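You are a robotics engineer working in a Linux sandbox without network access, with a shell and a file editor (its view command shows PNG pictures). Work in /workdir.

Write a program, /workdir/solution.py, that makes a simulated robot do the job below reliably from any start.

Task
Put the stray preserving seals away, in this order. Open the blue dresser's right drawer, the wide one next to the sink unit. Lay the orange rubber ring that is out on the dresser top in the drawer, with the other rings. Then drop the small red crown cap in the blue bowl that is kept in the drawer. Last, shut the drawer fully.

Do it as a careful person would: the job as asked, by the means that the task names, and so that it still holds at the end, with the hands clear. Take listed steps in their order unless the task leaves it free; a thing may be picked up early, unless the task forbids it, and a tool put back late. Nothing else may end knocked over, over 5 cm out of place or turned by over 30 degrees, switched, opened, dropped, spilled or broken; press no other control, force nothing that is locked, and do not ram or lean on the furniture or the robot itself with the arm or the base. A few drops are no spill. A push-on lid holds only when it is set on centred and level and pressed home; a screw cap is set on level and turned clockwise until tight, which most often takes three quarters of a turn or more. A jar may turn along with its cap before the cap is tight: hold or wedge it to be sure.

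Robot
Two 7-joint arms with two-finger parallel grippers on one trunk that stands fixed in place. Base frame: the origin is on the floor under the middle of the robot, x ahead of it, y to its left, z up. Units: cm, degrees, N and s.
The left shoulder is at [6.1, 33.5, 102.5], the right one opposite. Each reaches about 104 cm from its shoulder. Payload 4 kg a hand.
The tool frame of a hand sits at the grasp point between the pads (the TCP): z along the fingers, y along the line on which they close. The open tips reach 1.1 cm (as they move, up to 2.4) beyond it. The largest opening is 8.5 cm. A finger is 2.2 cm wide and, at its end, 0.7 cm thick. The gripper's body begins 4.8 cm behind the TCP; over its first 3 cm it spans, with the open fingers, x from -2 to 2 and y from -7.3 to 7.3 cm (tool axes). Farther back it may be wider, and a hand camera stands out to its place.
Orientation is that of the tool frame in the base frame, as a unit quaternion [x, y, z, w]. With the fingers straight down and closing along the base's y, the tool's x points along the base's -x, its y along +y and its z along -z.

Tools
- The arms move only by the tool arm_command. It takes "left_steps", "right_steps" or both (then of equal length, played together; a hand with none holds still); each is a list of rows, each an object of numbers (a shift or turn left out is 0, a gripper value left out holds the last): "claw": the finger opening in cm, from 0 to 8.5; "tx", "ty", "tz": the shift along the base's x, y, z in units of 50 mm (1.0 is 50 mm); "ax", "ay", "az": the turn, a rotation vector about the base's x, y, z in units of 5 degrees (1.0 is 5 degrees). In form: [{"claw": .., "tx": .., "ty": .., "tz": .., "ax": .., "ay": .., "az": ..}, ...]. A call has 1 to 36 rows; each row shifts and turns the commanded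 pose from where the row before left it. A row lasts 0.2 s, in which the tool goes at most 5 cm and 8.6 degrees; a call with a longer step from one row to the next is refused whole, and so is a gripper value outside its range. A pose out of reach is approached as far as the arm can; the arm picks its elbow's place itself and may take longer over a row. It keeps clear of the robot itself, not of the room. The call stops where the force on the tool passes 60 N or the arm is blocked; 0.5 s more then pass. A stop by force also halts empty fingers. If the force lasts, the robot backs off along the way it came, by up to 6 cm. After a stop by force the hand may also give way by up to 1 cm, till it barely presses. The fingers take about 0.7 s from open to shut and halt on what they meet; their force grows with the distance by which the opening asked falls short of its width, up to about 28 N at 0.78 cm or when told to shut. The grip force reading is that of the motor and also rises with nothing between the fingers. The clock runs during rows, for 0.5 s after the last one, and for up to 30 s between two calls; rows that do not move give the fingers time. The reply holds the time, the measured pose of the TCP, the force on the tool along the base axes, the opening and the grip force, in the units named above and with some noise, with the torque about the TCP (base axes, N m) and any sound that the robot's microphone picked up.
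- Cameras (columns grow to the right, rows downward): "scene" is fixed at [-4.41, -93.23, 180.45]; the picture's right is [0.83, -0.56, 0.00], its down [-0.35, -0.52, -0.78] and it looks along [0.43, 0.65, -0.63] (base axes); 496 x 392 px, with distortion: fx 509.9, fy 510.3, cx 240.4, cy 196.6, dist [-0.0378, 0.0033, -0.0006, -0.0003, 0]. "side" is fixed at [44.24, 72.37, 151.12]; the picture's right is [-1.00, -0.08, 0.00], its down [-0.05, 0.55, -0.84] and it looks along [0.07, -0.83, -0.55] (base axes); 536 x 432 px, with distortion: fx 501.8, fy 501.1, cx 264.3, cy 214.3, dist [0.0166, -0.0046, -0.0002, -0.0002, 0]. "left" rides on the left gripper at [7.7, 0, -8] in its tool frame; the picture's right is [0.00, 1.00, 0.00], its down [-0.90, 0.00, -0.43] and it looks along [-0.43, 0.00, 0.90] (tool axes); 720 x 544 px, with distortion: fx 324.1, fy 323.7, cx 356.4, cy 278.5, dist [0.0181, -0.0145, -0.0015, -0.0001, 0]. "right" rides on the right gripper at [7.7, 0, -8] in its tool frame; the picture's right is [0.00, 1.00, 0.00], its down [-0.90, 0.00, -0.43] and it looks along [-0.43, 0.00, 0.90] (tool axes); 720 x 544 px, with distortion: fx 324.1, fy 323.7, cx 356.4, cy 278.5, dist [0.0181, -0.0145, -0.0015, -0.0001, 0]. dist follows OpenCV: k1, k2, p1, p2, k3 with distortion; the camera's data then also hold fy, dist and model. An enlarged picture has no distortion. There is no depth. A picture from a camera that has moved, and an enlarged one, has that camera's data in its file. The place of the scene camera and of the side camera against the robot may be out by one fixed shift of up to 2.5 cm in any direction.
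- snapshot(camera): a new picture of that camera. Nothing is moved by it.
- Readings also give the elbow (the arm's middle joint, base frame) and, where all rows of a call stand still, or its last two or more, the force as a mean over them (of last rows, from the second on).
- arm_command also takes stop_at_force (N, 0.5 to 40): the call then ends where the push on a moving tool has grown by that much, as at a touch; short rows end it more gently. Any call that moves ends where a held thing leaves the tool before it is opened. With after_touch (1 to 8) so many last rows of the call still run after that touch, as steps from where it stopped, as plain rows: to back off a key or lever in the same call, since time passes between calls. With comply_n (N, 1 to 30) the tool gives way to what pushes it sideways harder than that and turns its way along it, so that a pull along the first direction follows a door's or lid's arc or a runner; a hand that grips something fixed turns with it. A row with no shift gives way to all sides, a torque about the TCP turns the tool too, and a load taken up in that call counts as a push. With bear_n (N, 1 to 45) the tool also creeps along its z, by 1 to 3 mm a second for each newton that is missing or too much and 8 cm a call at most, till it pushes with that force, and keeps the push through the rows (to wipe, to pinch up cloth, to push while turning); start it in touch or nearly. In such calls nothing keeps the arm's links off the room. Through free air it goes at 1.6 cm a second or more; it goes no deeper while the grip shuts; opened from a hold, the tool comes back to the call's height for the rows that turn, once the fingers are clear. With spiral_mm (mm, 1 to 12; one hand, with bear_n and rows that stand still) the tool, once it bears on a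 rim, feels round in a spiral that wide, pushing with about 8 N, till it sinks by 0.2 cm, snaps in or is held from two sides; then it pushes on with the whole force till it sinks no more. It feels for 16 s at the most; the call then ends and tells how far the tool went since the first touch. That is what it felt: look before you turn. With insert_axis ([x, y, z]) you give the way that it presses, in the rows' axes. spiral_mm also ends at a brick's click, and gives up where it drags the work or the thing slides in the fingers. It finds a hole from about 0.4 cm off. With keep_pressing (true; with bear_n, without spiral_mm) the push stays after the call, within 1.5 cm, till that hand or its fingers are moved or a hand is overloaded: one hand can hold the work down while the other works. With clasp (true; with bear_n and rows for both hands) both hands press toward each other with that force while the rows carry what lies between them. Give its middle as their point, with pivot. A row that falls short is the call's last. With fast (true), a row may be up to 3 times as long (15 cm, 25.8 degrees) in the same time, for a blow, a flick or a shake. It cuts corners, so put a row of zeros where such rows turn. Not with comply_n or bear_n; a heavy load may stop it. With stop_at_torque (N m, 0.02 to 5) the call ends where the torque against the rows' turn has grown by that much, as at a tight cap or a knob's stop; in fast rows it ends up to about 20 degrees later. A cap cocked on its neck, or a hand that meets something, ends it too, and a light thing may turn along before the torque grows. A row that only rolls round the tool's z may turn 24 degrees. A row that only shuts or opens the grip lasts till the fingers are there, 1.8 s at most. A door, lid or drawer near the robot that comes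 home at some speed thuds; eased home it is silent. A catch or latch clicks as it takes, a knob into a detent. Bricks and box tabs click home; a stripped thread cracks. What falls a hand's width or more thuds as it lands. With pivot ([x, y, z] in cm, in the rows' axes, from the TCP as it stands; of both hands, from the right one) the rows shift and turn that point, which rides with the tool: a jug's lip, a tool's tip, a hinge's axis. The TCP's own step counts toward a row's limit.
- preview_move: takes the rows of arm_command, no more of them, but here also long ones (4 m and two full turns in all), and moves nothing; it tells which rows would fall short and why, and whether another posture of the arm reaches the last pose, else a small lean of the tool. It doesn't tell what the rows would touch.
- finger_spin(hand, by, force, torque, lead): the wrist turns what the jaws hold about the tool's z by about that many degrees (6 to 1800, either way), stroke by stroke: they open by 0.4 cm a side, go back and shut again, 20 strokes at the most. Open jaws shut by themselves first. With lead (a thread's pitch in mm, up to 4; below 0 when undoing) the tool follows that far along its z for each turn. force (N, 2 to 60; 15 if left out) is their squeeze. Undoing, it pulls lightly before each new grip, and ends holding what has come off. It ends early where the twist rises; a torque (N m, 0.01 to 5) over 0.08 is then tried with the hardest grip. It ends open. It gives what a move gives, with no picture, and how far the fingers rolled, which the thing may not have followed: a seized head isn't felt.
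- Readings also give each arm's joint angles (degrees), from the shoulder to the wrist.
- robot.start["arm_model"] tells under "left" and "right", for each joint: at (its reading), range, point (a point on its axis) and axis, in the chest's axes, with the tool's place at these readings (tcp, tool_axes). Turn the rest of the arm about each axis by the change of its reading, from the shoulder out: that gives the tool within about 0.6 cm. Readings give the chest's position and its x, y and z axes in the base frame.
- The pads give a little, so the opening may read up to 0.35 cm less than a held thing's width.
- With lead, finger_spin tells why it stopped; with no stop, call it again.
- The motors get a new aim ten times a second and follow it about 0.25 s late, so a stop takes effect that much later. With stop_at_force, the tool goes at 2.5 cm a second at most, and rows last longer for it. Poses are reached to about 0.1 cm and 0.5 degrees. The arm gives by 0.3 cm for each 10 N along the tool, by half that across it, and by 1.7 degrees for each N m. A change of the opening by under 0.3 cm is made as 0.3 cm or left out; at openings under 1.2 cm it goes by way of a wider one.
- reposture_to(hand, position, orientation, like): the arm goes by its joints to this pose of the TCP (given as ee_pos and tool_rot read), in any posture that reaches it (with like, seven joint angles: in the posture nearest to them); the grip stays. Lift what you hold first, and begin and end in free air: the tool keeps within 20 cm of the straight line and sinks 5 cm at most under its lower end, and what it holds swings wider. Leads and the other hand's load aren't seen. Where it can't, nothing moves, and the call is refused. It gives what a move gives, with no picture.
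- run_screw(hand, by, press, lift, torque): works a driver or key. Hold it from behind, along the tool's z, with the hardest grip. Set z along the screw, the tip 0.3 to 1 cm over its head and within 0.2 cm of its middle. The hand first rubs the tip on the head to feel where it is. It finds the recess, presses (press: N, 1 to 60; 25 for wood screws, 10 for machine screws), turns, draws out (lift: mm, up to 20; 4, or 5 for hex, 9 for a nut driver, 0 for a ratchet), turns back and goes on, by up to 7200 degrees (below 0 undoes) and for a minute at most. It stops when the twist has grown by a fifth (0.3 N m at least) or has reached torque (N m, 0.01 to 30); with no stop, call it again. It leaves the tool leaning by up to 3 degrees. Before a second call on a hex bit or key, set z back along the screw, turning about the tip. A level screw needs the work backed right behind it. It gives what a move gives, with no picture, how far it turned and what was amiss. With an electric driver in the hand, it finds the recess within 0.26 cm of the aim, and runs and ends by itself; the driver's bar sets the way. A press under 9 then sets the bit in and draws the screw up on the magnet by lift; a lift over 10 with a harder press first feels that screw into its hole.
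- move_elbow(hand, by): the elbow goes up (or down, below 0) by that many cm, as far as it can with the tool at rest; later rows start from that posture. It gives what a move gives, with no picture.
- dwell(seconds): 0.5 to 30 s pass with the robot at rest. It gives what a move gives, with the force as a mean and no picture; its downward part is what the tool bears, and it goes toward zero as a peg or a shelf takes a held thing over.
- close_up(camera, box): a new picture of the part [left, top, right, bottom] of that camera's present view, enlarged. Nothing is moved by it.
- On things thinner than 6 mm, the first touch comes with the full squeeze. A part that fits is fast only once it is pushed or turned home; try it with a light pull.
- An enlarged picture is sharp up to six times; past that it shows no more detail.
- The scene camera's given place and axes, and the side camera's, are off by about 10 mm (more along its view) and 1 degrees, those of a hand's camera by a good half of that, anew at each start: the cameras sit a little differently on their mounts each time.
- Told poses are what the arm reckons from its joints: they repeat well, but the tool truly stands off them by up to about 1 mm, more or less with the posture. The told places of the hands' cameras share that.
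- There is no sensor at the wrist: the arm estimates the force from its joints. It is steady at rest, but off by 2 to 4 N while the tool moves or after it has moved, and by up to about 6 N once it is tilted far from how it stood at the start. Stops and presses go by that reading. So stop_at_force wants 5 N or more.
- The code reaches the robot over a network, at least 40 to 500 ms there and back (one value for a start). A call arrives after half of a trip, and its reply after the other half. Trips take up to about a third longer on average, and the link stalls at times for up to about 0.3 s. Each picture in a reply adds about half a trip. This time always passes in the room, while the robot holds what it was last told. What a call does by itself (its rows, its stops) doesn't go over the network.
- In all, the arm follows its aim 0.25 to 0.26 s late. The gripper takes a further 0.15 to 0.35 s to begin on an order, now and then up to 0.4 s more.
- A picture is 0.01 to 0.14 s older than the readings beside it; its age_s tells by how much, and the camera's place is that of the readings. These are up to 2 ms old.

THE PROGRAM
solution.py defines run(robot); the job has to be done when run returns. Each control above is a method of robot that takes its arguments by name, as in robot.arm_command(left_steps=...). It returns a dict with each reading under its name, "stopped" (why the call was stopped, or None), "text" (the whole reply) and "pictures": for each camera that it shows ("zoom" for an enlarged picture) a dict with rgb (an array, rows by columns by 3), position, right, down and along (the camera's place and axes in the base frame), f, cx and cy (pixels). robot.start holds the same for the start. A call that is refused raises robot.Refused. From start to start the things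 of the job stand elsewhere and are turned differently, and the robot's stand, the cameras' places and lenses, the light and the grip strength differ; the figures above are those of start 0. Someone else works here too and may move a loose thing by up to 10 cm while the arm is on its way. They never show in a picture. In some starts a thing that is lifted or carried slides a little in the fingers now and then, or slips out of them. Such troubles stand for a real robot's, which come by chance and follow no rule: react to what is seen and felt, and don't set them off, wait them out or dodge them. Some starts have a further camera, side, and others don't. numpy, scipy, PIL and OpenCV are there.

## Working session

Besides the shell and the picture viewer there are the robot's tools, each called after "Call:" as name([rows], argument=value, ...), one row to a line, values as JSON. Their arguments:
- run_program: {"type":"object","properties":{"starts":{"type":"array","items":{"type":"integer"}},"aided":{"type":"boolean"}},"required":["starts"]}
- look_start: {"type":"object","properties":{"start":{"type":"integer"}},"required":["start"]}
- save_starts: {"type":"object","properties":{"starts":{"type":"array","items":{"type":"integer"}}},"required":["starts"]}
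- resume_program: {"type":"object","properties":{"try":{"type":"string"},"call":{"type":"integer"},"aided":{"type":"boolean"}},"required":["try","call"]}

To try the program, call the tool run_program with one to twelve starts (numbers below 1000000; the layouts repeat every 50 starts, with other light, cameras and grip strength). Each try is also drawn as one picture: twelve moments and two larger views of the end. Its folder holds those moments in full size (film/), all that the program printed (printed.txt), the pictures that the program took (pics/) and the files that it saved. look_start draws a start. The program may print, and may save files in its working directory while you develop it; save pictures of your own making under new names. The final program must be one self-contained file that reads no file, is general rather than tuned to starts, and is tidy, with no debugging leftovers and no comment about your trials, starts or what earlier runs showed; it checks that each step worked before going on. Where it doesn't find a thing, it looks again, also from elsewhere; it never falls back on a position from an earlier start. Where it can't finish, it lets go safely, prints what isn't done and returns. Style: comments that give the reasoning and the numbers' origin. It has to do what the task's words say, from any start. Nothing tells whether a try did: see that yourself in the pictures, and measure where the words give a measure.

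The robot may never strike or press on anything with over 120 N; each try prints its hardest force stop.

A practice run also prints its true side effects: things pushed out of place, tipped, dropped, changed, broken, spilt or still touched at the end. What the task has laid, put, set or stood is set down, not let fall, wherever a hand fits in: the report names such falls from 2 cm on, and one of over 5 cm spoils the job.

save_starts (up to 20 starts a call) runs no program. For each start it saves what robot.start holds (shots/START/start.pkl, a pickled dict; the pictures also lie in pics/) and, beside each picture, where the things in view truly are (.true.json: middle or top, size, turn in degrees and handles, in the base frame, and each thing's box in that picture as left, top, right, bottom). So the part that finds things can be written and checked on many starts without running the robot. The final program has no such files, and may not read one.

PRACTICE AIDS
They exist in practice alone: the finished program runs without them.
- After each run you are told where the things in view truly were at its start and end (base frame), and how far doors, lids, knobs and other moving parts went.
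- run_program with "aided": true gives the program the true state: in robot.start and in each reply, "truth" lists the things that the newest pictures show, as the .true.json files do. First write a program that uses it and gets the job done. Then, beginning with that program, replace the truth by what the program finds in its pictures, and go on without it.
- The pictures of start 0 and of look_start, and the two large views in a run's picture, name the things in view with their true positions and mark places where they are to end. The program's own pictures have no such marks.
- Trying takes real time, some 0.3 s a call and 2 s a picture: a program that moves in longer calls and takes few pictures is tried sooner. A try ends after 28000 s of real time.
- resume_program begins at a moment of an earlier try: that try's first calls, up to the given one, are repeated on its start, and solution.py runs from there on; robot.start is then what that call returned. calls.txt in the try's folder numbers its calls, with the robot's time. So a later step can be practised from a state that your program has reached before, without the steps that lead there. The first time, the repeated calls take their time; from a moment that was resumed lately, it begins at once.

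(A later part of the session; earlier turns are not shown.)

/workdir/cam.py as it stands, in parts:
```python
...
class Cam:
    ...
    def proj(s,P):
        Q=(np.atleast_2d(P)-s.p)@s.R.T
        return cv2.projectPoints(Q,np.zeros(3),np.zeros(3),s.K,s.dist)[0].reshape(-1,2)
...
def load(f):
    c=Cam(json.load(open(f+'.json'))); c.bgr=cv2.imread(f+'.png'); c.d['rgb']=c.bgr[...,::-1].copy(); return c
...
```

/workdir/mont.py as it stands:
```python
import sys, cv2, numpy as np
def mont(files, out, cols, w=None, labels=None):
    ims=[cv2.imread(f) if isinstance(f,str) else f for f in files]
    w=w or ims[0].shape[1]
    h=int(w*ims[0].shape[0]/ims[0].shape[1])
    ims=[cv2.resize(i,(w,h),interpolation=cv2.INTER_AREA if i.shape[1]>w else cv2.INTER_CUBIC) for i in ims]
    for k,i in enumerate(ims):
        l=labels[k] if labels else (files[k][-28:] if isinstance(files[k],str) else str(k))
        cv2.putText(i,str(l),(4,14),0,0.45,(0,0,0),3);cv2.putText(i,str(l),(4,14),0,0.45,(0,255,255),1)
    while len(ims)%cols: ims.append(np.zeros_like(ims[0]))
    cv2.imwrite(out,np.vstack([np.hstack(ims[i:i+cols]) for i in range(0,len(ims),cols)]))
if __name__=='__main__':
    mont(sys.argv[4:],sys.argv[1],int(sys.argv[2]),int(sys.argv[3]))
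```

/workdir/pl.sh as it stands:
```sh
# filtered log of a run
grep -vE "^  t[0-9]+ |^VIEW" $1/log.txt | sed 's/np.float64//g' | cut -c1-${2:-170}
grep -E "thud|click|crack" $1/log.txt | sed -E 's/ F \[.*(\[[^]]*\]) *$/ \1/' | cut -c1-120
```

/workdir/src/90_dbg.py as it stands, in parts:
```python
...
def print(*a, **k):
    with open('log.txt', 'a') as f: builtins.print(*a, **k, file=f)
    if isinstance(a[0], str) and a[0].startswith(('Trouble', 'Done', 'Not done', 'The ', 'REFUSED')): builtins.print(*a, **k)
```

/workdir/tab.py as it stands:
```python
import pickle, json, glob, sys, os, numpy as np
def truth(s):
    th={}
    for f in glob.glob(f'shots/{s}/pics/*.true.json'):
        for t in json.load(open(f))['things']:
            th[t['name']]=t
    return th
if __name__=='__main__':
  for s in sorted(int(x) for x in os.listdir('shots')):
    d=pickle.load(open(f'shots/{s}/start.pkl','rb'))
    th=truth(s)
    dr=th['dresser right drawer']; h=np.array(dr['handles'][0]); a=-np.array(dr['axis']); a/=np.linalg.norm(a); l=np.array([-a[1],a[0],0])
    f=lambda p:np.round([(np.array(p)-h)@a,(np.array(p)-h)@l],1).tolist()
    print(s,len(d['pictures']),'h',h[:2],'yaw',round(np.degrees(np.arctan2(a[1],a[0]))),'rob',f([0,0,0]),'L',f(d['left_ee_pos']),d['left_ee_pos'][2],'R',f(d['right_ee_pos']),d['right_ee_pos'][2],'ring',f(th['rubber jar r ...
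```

Call:
run_program(starts=[51,48,42,16,25,20])

```text
start 51: the program ran to its end; ended at 133 s after 83 calls; force stops 0; side effects: none; picture: runs/010_start51/film.png
truly, at the start (base frame, cm): dresser right drawer middle [62.7, 56.9, 75.0], slid to 0.0 (shut 0.0, open 32.2); rubber jar ring middle [44.1, 59.7, 89.3], turned 160.0 degrees; red crown cap middle [57.3, 72.6, 89.3], turned -7.0 degrees; descaler spray middle [38.4, 88.9, 100.0], turned -135.0 degrees; descaler spray trigger middle [36.3, 91.0, 106.2], turned to -0.0 degrees (shut 0.0, open 22.0); steel pot lid middle [86.6, 61.9, 91.1], turned -135.0 degrees
truly, at the end (base frame, cm): dresser right drawer middle [46.9, 41.1, 75.0], slid to 22.33 (shut 0.0, open 32.2); rubber jar ring middle [45.0, 33.4, 73.9], turned -169.0 degrees; dresser right drawer top [51.7, 45.9, 73.6], turned -45.0 degrees; red crown cap middle [57.3, 72.6, 89.3], turned -7.0 degrees; kernel bowl middle [67.2, 42.2, 75.7], turned -118.0 degrees; jar spring clip middle [48.6, 27.7, 74.0], turned 69.0 degrees; rubber jar ring middle [42.4, 43.5, 73.9], turned 3.0 degrees; jar spring clip middle [51.7, 29.7, 74.0], turned 94.0 degrees; jar spring clip middle [51.6, 24.6, 74.0], turned 156.0 degrees; jar spring clip middle [51.7, 35.1, 74.0], turned -146.0 degrees; jar spring clip middle [53.1, 32.0, 74.0], turned 142.0 degrees; jar spring clip middle [53.1, 26.4, 74.0], turned 174.0 degrees; jar spring clip middle [56.8, 30.0, 74.0], turned 72.0 degrees; jar spring clip middle [56.5, 24.3, 74.0], turned 44.0 degrees; rubber jar ring middle [42.4, 54.0, 73.9], turned -124.0 degrees; rubber jar ring middle [52.6, 50.4, 73.9], turned 173.0 degrees
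truly, parts that move: dresser right drawer slides from 0 (shut) to 322 (open) mm: 0 at the start, 0 to 223.3 on the way, 223.3 at the end; descaler spray trigger turns from 0 (shut) to 22 (open) degrees: -0 at the start, -0 to -0 on the way, -0 at the end; dresser right door turns from 0 (shut) to 95 (open) degrees: 0 at the start, 0 to 0 on the way, -0 at the end; sink drawer slides from 0 (shut) to 334 (open) mm: 0 at the start, 0 to 0 on the way, 0 at the end; glass cleaner trigger turns from 0 (shut) to 22 (open) degrees: -0 at the start, -0 to -0 on the way, -0 at the end
Trouble: the dresser was not seen.
Trouble: the blue bowl was not seen.
Trouble: the blue bowl was not seen.
Trouble: the blue bowl was not seen.
Trouble: the blue bowl was not seen.
Trouble: the blue bowl was not seen.
Trouble: the blue bowl was not seen.
Trouble: the blue bowl was not seen.
Trouble: the blue bowl was not seen.
Not done: drop the cap in the bowl, shut the drawer.

start 48: the program ran to its end; ended at 131 s after 78 calls; force stops 0; side effects: none; picture: runs/010_start48/film.png
truly, at the start (base frame, cm): dresser right drawer middle [62.7, 56.9, 75.0], slid to 0.0 (shut 0.0, open 32.2); rubber jar ring middle [45.3, 67.0, 89.3], turned -136.0 degrees; red crown cap middle [61.7, 63.1, 89.3], turned 170.0 degrees; descaler spray middle [38.4, 88.8, 100.0], turned -135.0 degrees; descaler spray trigger middle [36.3, 91.0, 106.2], turned to -0.0 degrees (shut 0.0, open 22.0)
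truly, at the end (base frame, cm): dresser right drawer middle [47.0, 41.2, 75.0], slid to 22.19 (shut 0.0, open 32.2); rubber jar ring middle [45.0, 33.8, 73.9], turned -106.0 degrees; dresser right drawer top [51.8, 45.9, 73.6], turned -45.0 degrees; red crown cap middle [61.7, 63.1, 89.3], turned 170.0 degrees; jar spring clip middle [48.7, 27.8, 74.0], turned 69.0 degrees; rubber jar ring middle [42.5, 43.6, 73.9], turned 3.0 degrees; jar spring clip middle [51.4, 29.9, 74.0], turned 101.0 degrees; jar spring clip middle [51.7, 24.7, 74.0], turned 156.0 degrees; jar spring clip middle [52.2, 35.1, 74.0], turned -147.0 degrees; jar spring clip middle [53.2, 32.1, 74.0], turned 142.0 degrees; jar spring clip middle [53.2, 26.5, 74.0], turned 174.0 degrees; jar spring clip middle [56.9, 30.1, 74.0], turned 72.0 degrees; jar spring clip middle [56.6, 24.4, 74.0], turned 44.0 degrees; rubber jar ring middle [42.5, 54.1, 73.9], turned -124.0 degrees; rubber jar ring middle [52.7, 50.5, 73.9], turned 173.0 degrees
truly, parts that move: dresser right drawer slides from 0 (shut) to 322 (open) mm: 0 at the start, 0 to 222 on the way, 221.9 at the end; descaler spray trigger turns from 0 (shut) to 22 (open) degrees: -0 at the start, -0 to -0 on the way, -0 at the end; dresser right door turns from 0 (shut) to 95 (open) degrees: 0 at the start, 0 to 0 on the way, -0 at the end; sink drawer slides from 0 (shut) to 334 (open) mm: 0 at the start, 0 to 0 on the way, 0 at the end; glass cleaner trigger turns from 0 (shut) to 22 (open) degrees: -0 at the start, -0 to -0 on the way, -0 at the end; dresser left drawer slides from 0 (shut) to 322 (open) mm: 0 at the start, 0 to 0 on the way, 0 at the end
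Trouble: the blue bowl was not seen.
Trouble: the blue bowl was not seen.
Trouble: the blue bowl was not seen.
Trouble: the blue bowl was not seen.
Trouble: the blue bowl was not seen.
Trouble: the blue bowl was not seen.
Trouble: the blue bowl was not seen.
Trouble: the blue bowl was not seen.
Not done: drop the cap in the bowl, shut the drawer.

start 42: the program ran to its end; ended at 295 s after 140 calls; force stops 0; side effects: none; picture: runs/010_start42/film.png
truly, at the start (base frame, cm): dresser right drawer middle [71.0, -27.3, 75.0], slid to 0.0 (shut 0.0, open 32.2); rubber jar ring middle [65.2, -19.5, 89.3], turned 44.0 degrees; red crown cap middle [82.1, -1.1, 89.3], turned 55.0 degrees; glass cleaner trigger middle [53.4, -59.6, 101.6], turned to -0.0 degrees (shut 0.0, open 22.0); glass cleaner middle [55.1, -62.0, 96.1], turned -145.0 degrees; bike cleaner trigger middle [46.0, -69.8, 109.6], turned to -0.0 degrees (shut 0.0, open 22.0); steel pot lid middle [76.0, -51.3, 91.1], turned 135.0 degrees; bike cleaner middle [47.7, -72.3, 100.1], turned -145.0 degrees
truly, at the end (base frame, cm): dresser right drawer middle [71.0, -27.3, 75.0], slid to -0.0 (shut 0.0, open 32.2); rubber jar ring middle [78.7, -14.3, 73.9], turned 57.0 degrees; red crown cap middle [71.0, -52.3, 74.3], turned 57.0 degrees; kernel bowl middle [71.2, -52.5, 75.7], turned -37.0 degrees
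truly, parts that move: dresser right drawer slides from 0 (shut) to 322 (open) mm: 0 at the start, 0 to 309.5 on the way, -0 at the end; glass cleaner trigger turns from 0 (shut) to 22 (open) degrees: -0 at the start, -0 to -0 on the way, -0 at the end; bike cleaner trigger turns from 0 (shut) to 22 (open) degrees: -0 at the start, -0 to -0 on the way, -0 at the end; dresser right door turns from 0 (shut) to 95 (open) degrees: 0 at the start, 0 to 0 on the way, -0 at the end; descaler spray trigger turns from 0 (shut) to 22 (open) degrees: -0 at the start, -0 to -0 on the way, -0 at the end; dresser upper right door turns from 0 (shut) to 95 (open) degrees: 0 at the start, 0 to 0 on the way, 0 at the end; dresser upper left door turns from 0 (shut) to 95 (open) degrees: 0 at the start, 0 to 0 on the way, 0 at the end; sink drawer slides from 0 (shut) to 334 (open) mm: 0 at the start, 0 to 0 on the way, 0 at the end
REFUSED it found no way there; nothing moved [-120.   18.  -55.   64. -103.   72.   49.]
Trouble: the right arm was stopped (stopped (right hand): the arm was blocked; the commanded pose is now the measured one).
Done: the ring and the cap are put away and the drawer is shut.

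start 16: the program ran to its end; ended at 121 s after 71 calls; force stops 0; side effects: none; picture: runs/010_start16/film.png
truly, at the start (base frame, cm): dresser right drawer middle [69.5, 0.8, 75.0], slid to 0.0 (shut 0.0, open 32.2); rubber jar ring middle [81.9, 27.4, 89.3], turned 125.0 degrees; red crown cap middle [73.6, 7.2, 89.3], turned -116.0 degrees; descaler spray trigger middle [75.0, 43.7, 106.2], turned to -0.0 degrees (shut 0.0, open 22.0); descaler spray middle [75.0, 40.6, 100.0], turned 180.0 degrees
truly, at the end (base frame, cm): dresser right drawer middle [69.5, 0.8, 75.0], slid to 0.0 (shut 0.0, open 32.2); rubber jar ring middle [81.9, 27.4, 89.3], turned 125.0 degrees; red crown cap middle [73.6, 7.2, 89.3], turned -116.0 degrees; dresser right door middle [55.3, 0.9, 40.2], turned to 0.0 degrees (shut 0.0, open 95.0)
truly, parts that move: dresser right drawer slides from 0 (shut) to 322 (open) mm: 0 at the start, 0 to 0 on the way, 0 at the end; descaler spray trigger turns from 0 (shut) to 22 (open) degrees: -0 at the start, -0 to -0 on the way, -0 at the end; dresser right door turns from 0 (shut) to 95 (open) degrees: 0 at the start, 0 to 0 on the way, 0 at the end
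Trouble: the fingers did not keep hold of the drawer's rail.
Trouble: the fingers did not keep hold of the drawer's rail.
Trouble: the fingers did not keep hold of the drawer's rail.
Trouble: the fingers did not keep hold of the drawer's rail.
Trouble: the fingers did not keep hold of the drawer's rail.
Trouble: the fingers did not keep hold of the drawer's rail.
Trouble: the fingers did not keep hold of the drawer's rail.
Trouble: the fingers did not keep hold of the drawer's rail.
Not done: open the drawer, lay the ring in the drawer, drop the cap in the bowl, shut the drawer.

start 25: the program ran to its end; ended at 302 s after 154 calls; force stops 0; side effects: none; picture: runs/010_start25/film.png
truly, at the start (base frame, cm): dresser right drawer middle [89.5, 0.8, 75.0], slid to 0.0 (shut 0.0, open 32.2); rubber jar ring middle [90.3, 8.6, 89.3], turned 80.0 degrees; red crown cap middle [100.0, 19.2, 89.3], turned -124.0 degrees
truly, at the end (base frame, cm): dresser right drawer middle [89.5, 0.8, 75.0], slid to -0.0 (shut 0.0, open 32.2); rubber jar ring middle [87.2, 18.1, 73.9], turned 75.0 degrees; red crown cap middle [101.4, -15.3, 74.3], turned -130.0 degrees
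truly, parts that move: dresser right drawer slides from 0 (shut) to 322 (open) mm: 0 at the start, 0 to 310.9 on the way, -0 at the end; sink drawer slides from 0 (shut) to 334 (open) mm: 0 at the start, 0 to 0 on the way, 0 at the end; glass cleaner trigger turns from 0 (shut) to 22 (open) degrees: -0 at the start, -0 to -0 on the way, -0 at the end; dresser right door turns from 0 (shut) to 95 (open) degrees: 0 at the start, 0 to 0 on the way, -0 at the end; descaler spray trigger turns from 0 (shut) to 22 (open) degrees: -0 at the start, -0 to -0 on the way, -0 at the end; dresser upper right door turns from 0 (shut) to 95 (open) degrees: 0 at the start, 0 to 0 on the way, 0 at the end; dresser left drawer slides from 0 (shut) to 322 (open) mm: 0 at the start, 0 to 0 on the way, 0 at the end
Trouble: the cap slipped out of the fingers.
Done: the ring and the cap are put away and the drawer is shut.

start 20: the program ran to its end; ended at 271 s after 139 calls; force stops 0; side effects: none; picture: runs/010_start20/film.png
truly, at the start (base frame, cm): dresser right drawer middle [74.5, -4.2, 75.0], slid to 0.0 (shut 0.0, open 32.2); rubber jar ring middle [80.4, 23.1, 89.3], turned -120.0 degrees; red crown cap middle [59.8, 2.5, 89.3], turned 79.0 degrees; descaler spray trigger middle [80.0, 38.7, 106.2], turned to -0.0 degrees (shut 0.0, open 22.0); descaler spray middle [80.0, 35.6, 100.0], turned 180.0 degrees
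truly, at the end (base frame, cm): dresser right drawer middle [74.5, -4.2, 75.0], slid to -0.0 (shut 0.0, open 32.2); rubber jar ring middle [71.0, 11.5, 73.9], turned -107.0 degrees; red crown cap middle [86.2, -18.2, 74.3], turned 81.0 degrees
truly, parts that move: dresser right drawer slides from 0 (shut) to 322 (open) mm: 0 at the start, 0 to 310.3 on the way, -0 at the end; descaler spray trigger turns from 0 (shut) to 22 (open) degrees: -0 at the start, -0 to -0 on the way, -0 at the end; sink left door turns from 0 (shut) to 95 (open) degrees: 0 at the start, 0 to 0 on the way, 0 at the end; dresser right door turns from 0 (shut) to 95 (open) degrees: 0 at the start, 0 to 0 on the way, -0 at the end; sink drawer slides from 0 (shut) to 334 (open) mm: 0 at the start, 0 to 0 on the way, 0 at the end; dresser upper left door turns from 0 (shut) to 95 (open) degrees: 0 at the start, 0 to 0 on the way, 0 at the end; dresser upper right door turns from 0 (shut) to 95 (open) degrees: 0 at the start, 0 to 0 on the way, 0 at the end; dresser left drawer slides from 0 (shut) to 322 (open) mm: 0 at the start, 0 to 0 on the way, 0 at the end
Done: the ring and the cap are put away and the drawer is shut.
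```

```bash
cd /workdir; sh pl.sh runs/010_start51 | head -24; echo; sed -n 1,32p runs/010_start16/log.txt | cut -c1-190; echo; grep -B9 -A12 -E "^REFUSED|^Trouble" runs/010_start42/log.txt | cut -c1-170
```

```text
ROUGH [ 8.7 13.7]
Trouble: the dresser was not seen.
ROUGH [20.  22.6]
DRESSER [52.16 46.5  45.01] {'left': [0.35, -0.19, 0.89, -0.03, 0.23, 0.11], 'right': [-0.54, 0.65, -0.12, -0.08, -0.06, -0.1]}
PLAN the drawer's rail left 1.62 0.2847009496127734 [ 52.  89.   6.  97.  69.  82. -94.] 2
FRONT -0.2514019600550553
PLAN the drawer's front left 3.46 (-8, 10, 0, 180) [-21.  32. -31. 101.  31.  49. -71.] 3
PLAN look at the drawer left 0.38 (0, 0, 0) [-10.  -8. -39. 121.  25.  60. -85.] 2
DRAWN 22.2 score 45.0
SURVEY 22.25 [[-8.7, 4.6], [3.4, 2.3], [-1.3, 12.0], [5.8, 18.2]] None [[-10.0, 16.8], [-13.5, 13.3], [-14.0, -4.2], [-13.0, 16.3]]
PLAN look at the dresser top left 1.4 (-8, 0, 0) [-11. -21. -41. 128.  43.  60. -95.] 2
FOUND the ring [ 3.77 14.85 89.  ]
PLAN the ring left 2.03 [-13.95  -4.2   73.6 ] [-54.  23. -37.  99.  22.  54. -36.] 2
AIM [ 3.92 14.91 89.  ]
AIM [ 3.87 14.92 89.  ]
TOUCH True -0.01
GRIP 0.77
HELD [-0.05 -0.1   0.  ]
SET True [-0.01 -0.09  0.03]
AIM [-13.98  -4.28  73.6 ]
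PLAN look at the drawer left 0.21 (0, 0, 0) [   2.   13.  -44.  104.   40.   72. -105.] 2
Trouble: the blue bowl was not seen.
PLAN look at the drawer left 0.4 (0, 0, 0) [-10.  -8. -39. 121.  25.  60. -85.] 2
Trouble: the blue bowl was not seen.

VIEW 1 left
VIEW 2 right
ROUGH [37.  30.7]
DRESSER [54.67  0.87 -0.06] {'left': [0.73, 0.65, -0.16, -0.16, 0.4, 0.35], 'right': [-0.08, 0.46, -1.41, -0.64, -0.2, 0.31]}
  t7 l tip [-13.73, 31.02, 116.02] F [1.0, -1.6, -0.9] o 8.51 0.1 q [-14, 6, -31, 79, 16, 97, 143] hop err 1.7  
  t9 l tip [-18.56, 42.69, 119.43] F [-0.3, -1.0, 0.4] o 8.51 0.0 q [0, -3, 3, 83, 17, 96, 139] hop err 2.5  
  t11 l tip [-27.18, 53.43, 119.41] F [0.4, -0.7, -0.3] o 8.51 0.0 q [17, -13, 38, 87, 19, 96, 135] hop err 0.9  
  t13 l tip [-36.77, 61.1, 112.9] F [0.4, -1.1, 0.5] o 8.51 0.1 q [34, -23, 72, 91, 22, 96, 129] hop err 1.3  
PLAN the drawer's rail right 7.68 1.2398177345769108 [ 85.  89.  28.  53.  27.  91. 133.] 2
  t15 r tip [-18.96, -12.84, 113.77] F [-0.7, -0.4, -0.4] o 3.2 0.1 q [35, 7, 0, 78, 0, 95, 145]   
  t17 r tip [-13.09, -6.87, 98.82] F [-2.0, 1.0, 0.2] o 3.2 0.1 q [53, 34, 12, 70, 8, 94, 142] hop err 2.8  
  t19 r tip [-11.9, -2.83, 83.76] F [-1.2, -0.0, 0.2] o 3.2 0.0 q [66, 62, 14, 61, 21, 94, 134] hop err 4.2  
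  t21 r tip [-12.63, -0.02, 71.66] F [-3.0, -2.1, -0.8] o 3.2 0.1 q [84, 89, 25, 53, 29, 92, 132] hop err 2.5  
  t21 r tip [-12.64, 0.02, 71.56] F [-3.9, -2.1, -0.5] o 3.2 0.0 q [84, 89, 25, 52, 29, 92, 132]   
  t24 r tip [-2.78, -0.05, 71.63] F [-2.8, -0.0, -2.0] o 3.2 0.0 q [74, 93, 27, 40, 33, 93, 140]   
  t26 r tip [-1.38, 0.04, 71.63] F [-3.9, -2.7, 0.8] o 3.2 0.0 q [72, 94, 27, 38, 34, 93, 141] {'stop_at_force': 6.0} stopped in row 9 (right hand): the force on the tool changed by as much 
FRONT -0.13720168202341143
  t27 r tip [-1.56, 0.02, 71.66] F [-3.5, -2.8, -0.2] o 3.2 0.1 q [73, 93, 27, 39, 34, 93, 141]   
  t28 r tip [-1.55, -0.01, 71.59] F [-1.9, -0.2, 0.5] o 1.73 37.6 q [73, 94, 27, 37, 34, 94, 141]   
  t29 r tip [-1.62, 0.0, 71.72] F [-2.1, -1.6, 0.4] o 3.2 0.1 q [73, 93, 27, 39, 34, 92, 140]   
  t31 r tip [-12.49, -0.01, 71.65] F [-2.3, -0.3, -1.0] o 3.2 0.1 q [83, 89, 23, 53, 31, 93, 130]   
Trouble: the fingers did not keep hold of the drawer's rail.
PLAN the drawer's rail right 7.23 1.2398177345769108 [ 84.  89.  24.  53.  30.  92. 131.] 2
  t33 r tip [-12.7, -0.04, 71.59] F [-0.5, 0.8, -0.4] o 3.2 0.0 q [83, 89, 23, 53, 31, 93, 130] hop err 1.2  
  t34 r tip [-12.55, 0.03, 71.64] F [-1.2, -1.6, 0.7] o 3.2 0.0 q [83, 89, 23, 53, 31, 93, 130]   
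  t36 r tip [-2.77, -0.03, 71.68] F [-4.2, -0.0, -1.9] o 3.2 0.0 q [73, 93, 25, 40, 35, 93, 139]   
  t39 r tip [-1.24, -0.12, 71.63] F [-4.3, -0.5, -1.4] o 3.2 0.5 q [71, 94, 25, 37, 36, 94, 140] {'stop_at_force': 6.0} stopped in row 11 (right hand): the force on the tool changed by as mu
FRONT 0.0017762625275754562
  t40 r tip [-1.55, -0.05, 71.62] F [-3.3, -0.7, -2.0] o 3.2 0.1 q [72, 94, 25, 38, 36, 93, 140]   
  t41 r tip [-1.52, -0.08, 71.61] F [-1.1, 0.9, -2.3] o 1.73 38.1 q [72, 94, 25, 37, 36, 94, 140]   
  t42 r tip [-1.56, -0.04, 71.66] F [-2.9, -1.7, -1.9] o 3.17 0.1 q [72, 94, 25, 38, 36, 94, 140]   
  t44 r tip [-12.65, -0.06, 71.56] F [-2.8, -1.3, -1.6] o 3.17 0.0 q [82, 88, 20, 53, 33, 93, 129]   

VIEW 9 right
FOUND the cap [ 4.13 26.16 89.  ]
  t128 r tip [-8.66, 22.59, 113.1] F [-1.8, 0.5, 1.0] o 8.51 0.1 q [44, 37, -8, 63, -118, -58, 65] hop err 1.8  
  t131 r tip [-0.28, 28.43, 132.36] F [-2.5, -0.3, -0.2] o 8.51 0.0 q [16, 31, -27, 63, -105, -21, 62] hop err 0.5  
  t134 r tip [-2.09, 19.58, 153.21] F [-2.2, -2.0, -0.1] o 8.51 0.1 q [-10, 24, -41, 63, -94, 18, 60] hop err 1.8  
  t137 r tip [-14.23, 3.82, 160.24] F [-2.1, -1.3, -0.1] o 8.51 0.0 q [-38, 18, -58, 63, -82, 57, 59] hop err 1.2  
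  t139 r tip [-26.04, -11.65, 151.0] F [-2.4, -0.1, -0.2] o 8.51 0.0 q [-66, 12, -76, 63, -69, 95, 57] hop err 0.4  
  t141 r tip [-25.4, -12.55, 161.52] F [-1.6, -1.9, -1.7] o 8.51 0.1 q [-90, 5, -84, 62, -91, 94, 51] hop err 2.3  
  t144 r tip [-22.41, -11.97, 168.95] F [-3.5, -1.5, -1.2] o 8.51 0.1 q [-116, -4, -90, 61, -118, 96, 46] hop err 0.7  
REFUSED it found no way there; nothing moved [-120.   18.  -55.   64. -103.   72.   49.]
  t146 r tip [0.76, -27.8, 172.74] F [-3.0, -0.6, -0.6] o 8.51 0.0 q [-116, 7, -70, 62, -111, 84, 47] hop err 2.8  
  t148 r tip [9.78, -45.43, 167.38] F [-27.3, -7.0, -5.4] o 8.32 0.0 q [-124, 14, -56, 66, -108, 90, 47] hop err 18.2 stopped (right hand): the arm was blocked; the comma
Trouble: the right arm was stopped (stopped (right hand): the arm was blocked; the commanded pose is now the measured one).
  t152 r tip [6.72, -59.13, 137.67] F [-2.0, -0.3, 0.2] o 8.51 0.1 q [-149, 22, -57, 85, -69, 106, 83] hop err 2.2  
  t154 r tip [3.84, -53.3, 119.96] F [0.2, 0.9, 0.3] o 8.51 0.1 q [-145, 16, -71, 86, -30, 99, 70] hop err 2.1  
  t157 r tip [1.94, -61.97, 112.94] F [-0.9, 1.1, -1.2] o 8.51 0.0 q [-142, 10, -86, 88, 10, 92, 56] hop err 1.6  
PLAN look at the dresser top left 1.65 (-8, 0, 0) [ 97.   7.  76. 115. -64.  25.  71.] 2
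  t159 l tip [-54.28, 28.21, 111.44] F [1.2, 0.6, -0.4] o 8.51 0.1 q [55, -12, 74, 99, -7, 73, 110] hop err 0.4  
  t162 l tip [-30.35, 17.51, 111.74] F [0.2, -3.0, 1.9] o 8.51 0.1 q [69, -2, 68, 107, -36, 50, 91] hop err 7.2  
  t164 l tip [-18.4, 5.07, 110.3] F [2.4, 1.4, 0.1] o 8.51 0.0 q [92, 6, 70, 115, -62, 24, 69] hop err 6.1  
  t165 l tip [-18.42, 4.95, 110.4] F [2.7, 1.7, 0.6] o 8.51 0.1 q [93, 6, 70, 115, -62, 24, 69]   
VIEW 10 left
FOUND the cap [ 3.93 25.97 89.  ]
PLAN the cap left 6.88 (40, -15, 58, 0, 0) [  -7.   81. -103.   48.   80.   68.   19.] 3
  t174 l tip [-17.67, 4.93, 109.81] F [2.8, 1.7, 0.6] o 5.25 0.1 q [93, 6, 70, 115, -62, 24, 69]   
```

```bash
cd /workdir; cat > vm.py <<'E'
import sys,pickle,cv2
from mont import mont
cols=int(sys.argv[1]); w=int(sys.argv[2]); ims=[]; L=[]
for a in sys.argv[3:]:
    if not a.isdigit(): d=a; continue
    ims.append(pickle.load(open(f'runs/{d}/view{int(a):02d}.pkl','rb'))['picture']['rgb'][...,::-1].copy()); L.append(d+' '+a)
mont(ims,'v/m1.png',cols,w,L)
E
ls runs/010_start51/*.pkl | wc -l; python vm.py 3 520 010_start51 3 4 5 6 11 12
```

```text
18
```

View /workdir/v/m1.png

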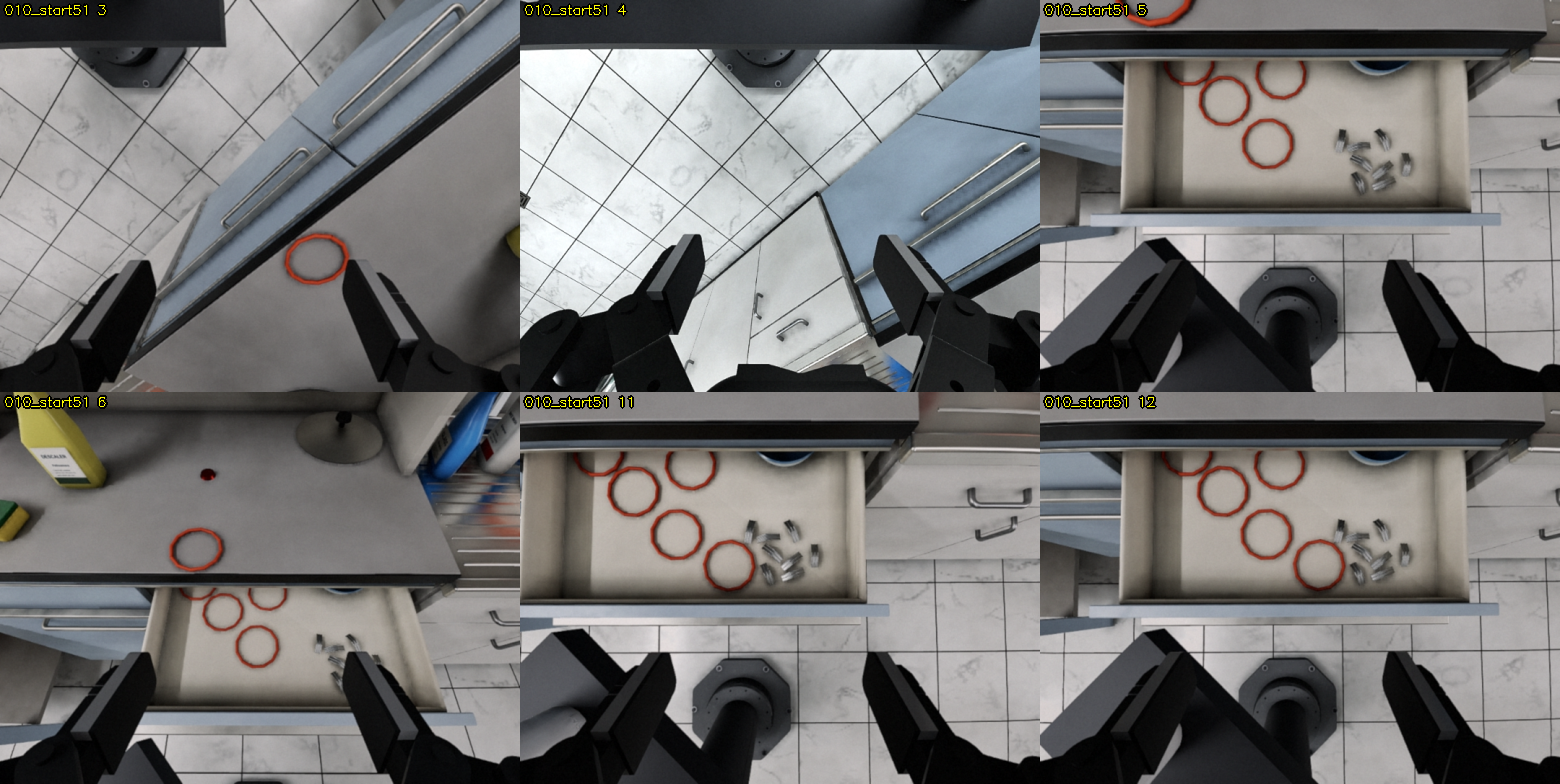

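```bash
cd /workdir; python - <<'E'
from cam import *
from tab import truth
import os
from mont import mont
# pictures which show the space above the sink
out=[]
for s in range(50):
    dr=truth(s)['dresser right drawer']; a=-np.array(dr['axis']); a/=np.linalg.norm(a); Rd=np.array([a,[-a[1],a[0],0],[0,0,1]]).T; o=np.array(dr['handles'][0])*[1,1,0]+1.5*a
    for n in('scene','side'):
        f=f'shots/{s}/pics/000_{n}'
        if not os.path.exists(f+'.png'): continue
        c=load(f); h,w=c.bgr.shape[:2]
        best=max([z for z in range(100,200,5) if (lambda p:(0<p[0]<w and 0<p[1]<h))(c.proj(np.array([20,-45,z])@Rd.T+o)[0])]+[0])
        out.append((best,f,np.round((c.p-o)@Rd)))
out.sort(key=lambda t:-t[0]); print(out[:8])
mont([f+'.png' for _,f,_ in out[:6]],'v/m1.png',3,520)
E
```

```text
[(190, 'shots/14/pics/000_side', array([-43., -55., 170.])), (175, 'shots/18/pics/000_side', array([-15., -74., 155.])), (175, 'shots/40/pics/000_side', array([-39., -54., 170.])), (165, 'shots/27/pics/000_side', array([ -17., -144.,  187.])), (160, 'shots/15/pics/000_side', array([ -41., -146.,  185.])), (145, 'shots/42/pics/000_side', array([-82., 122., 191.])), (140, 'shots/23/pics/000_scene', array([-41., -99., 175.])), (140, 'shots/34/pics/000_scene', array([-36., -89., 194.]))]
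```

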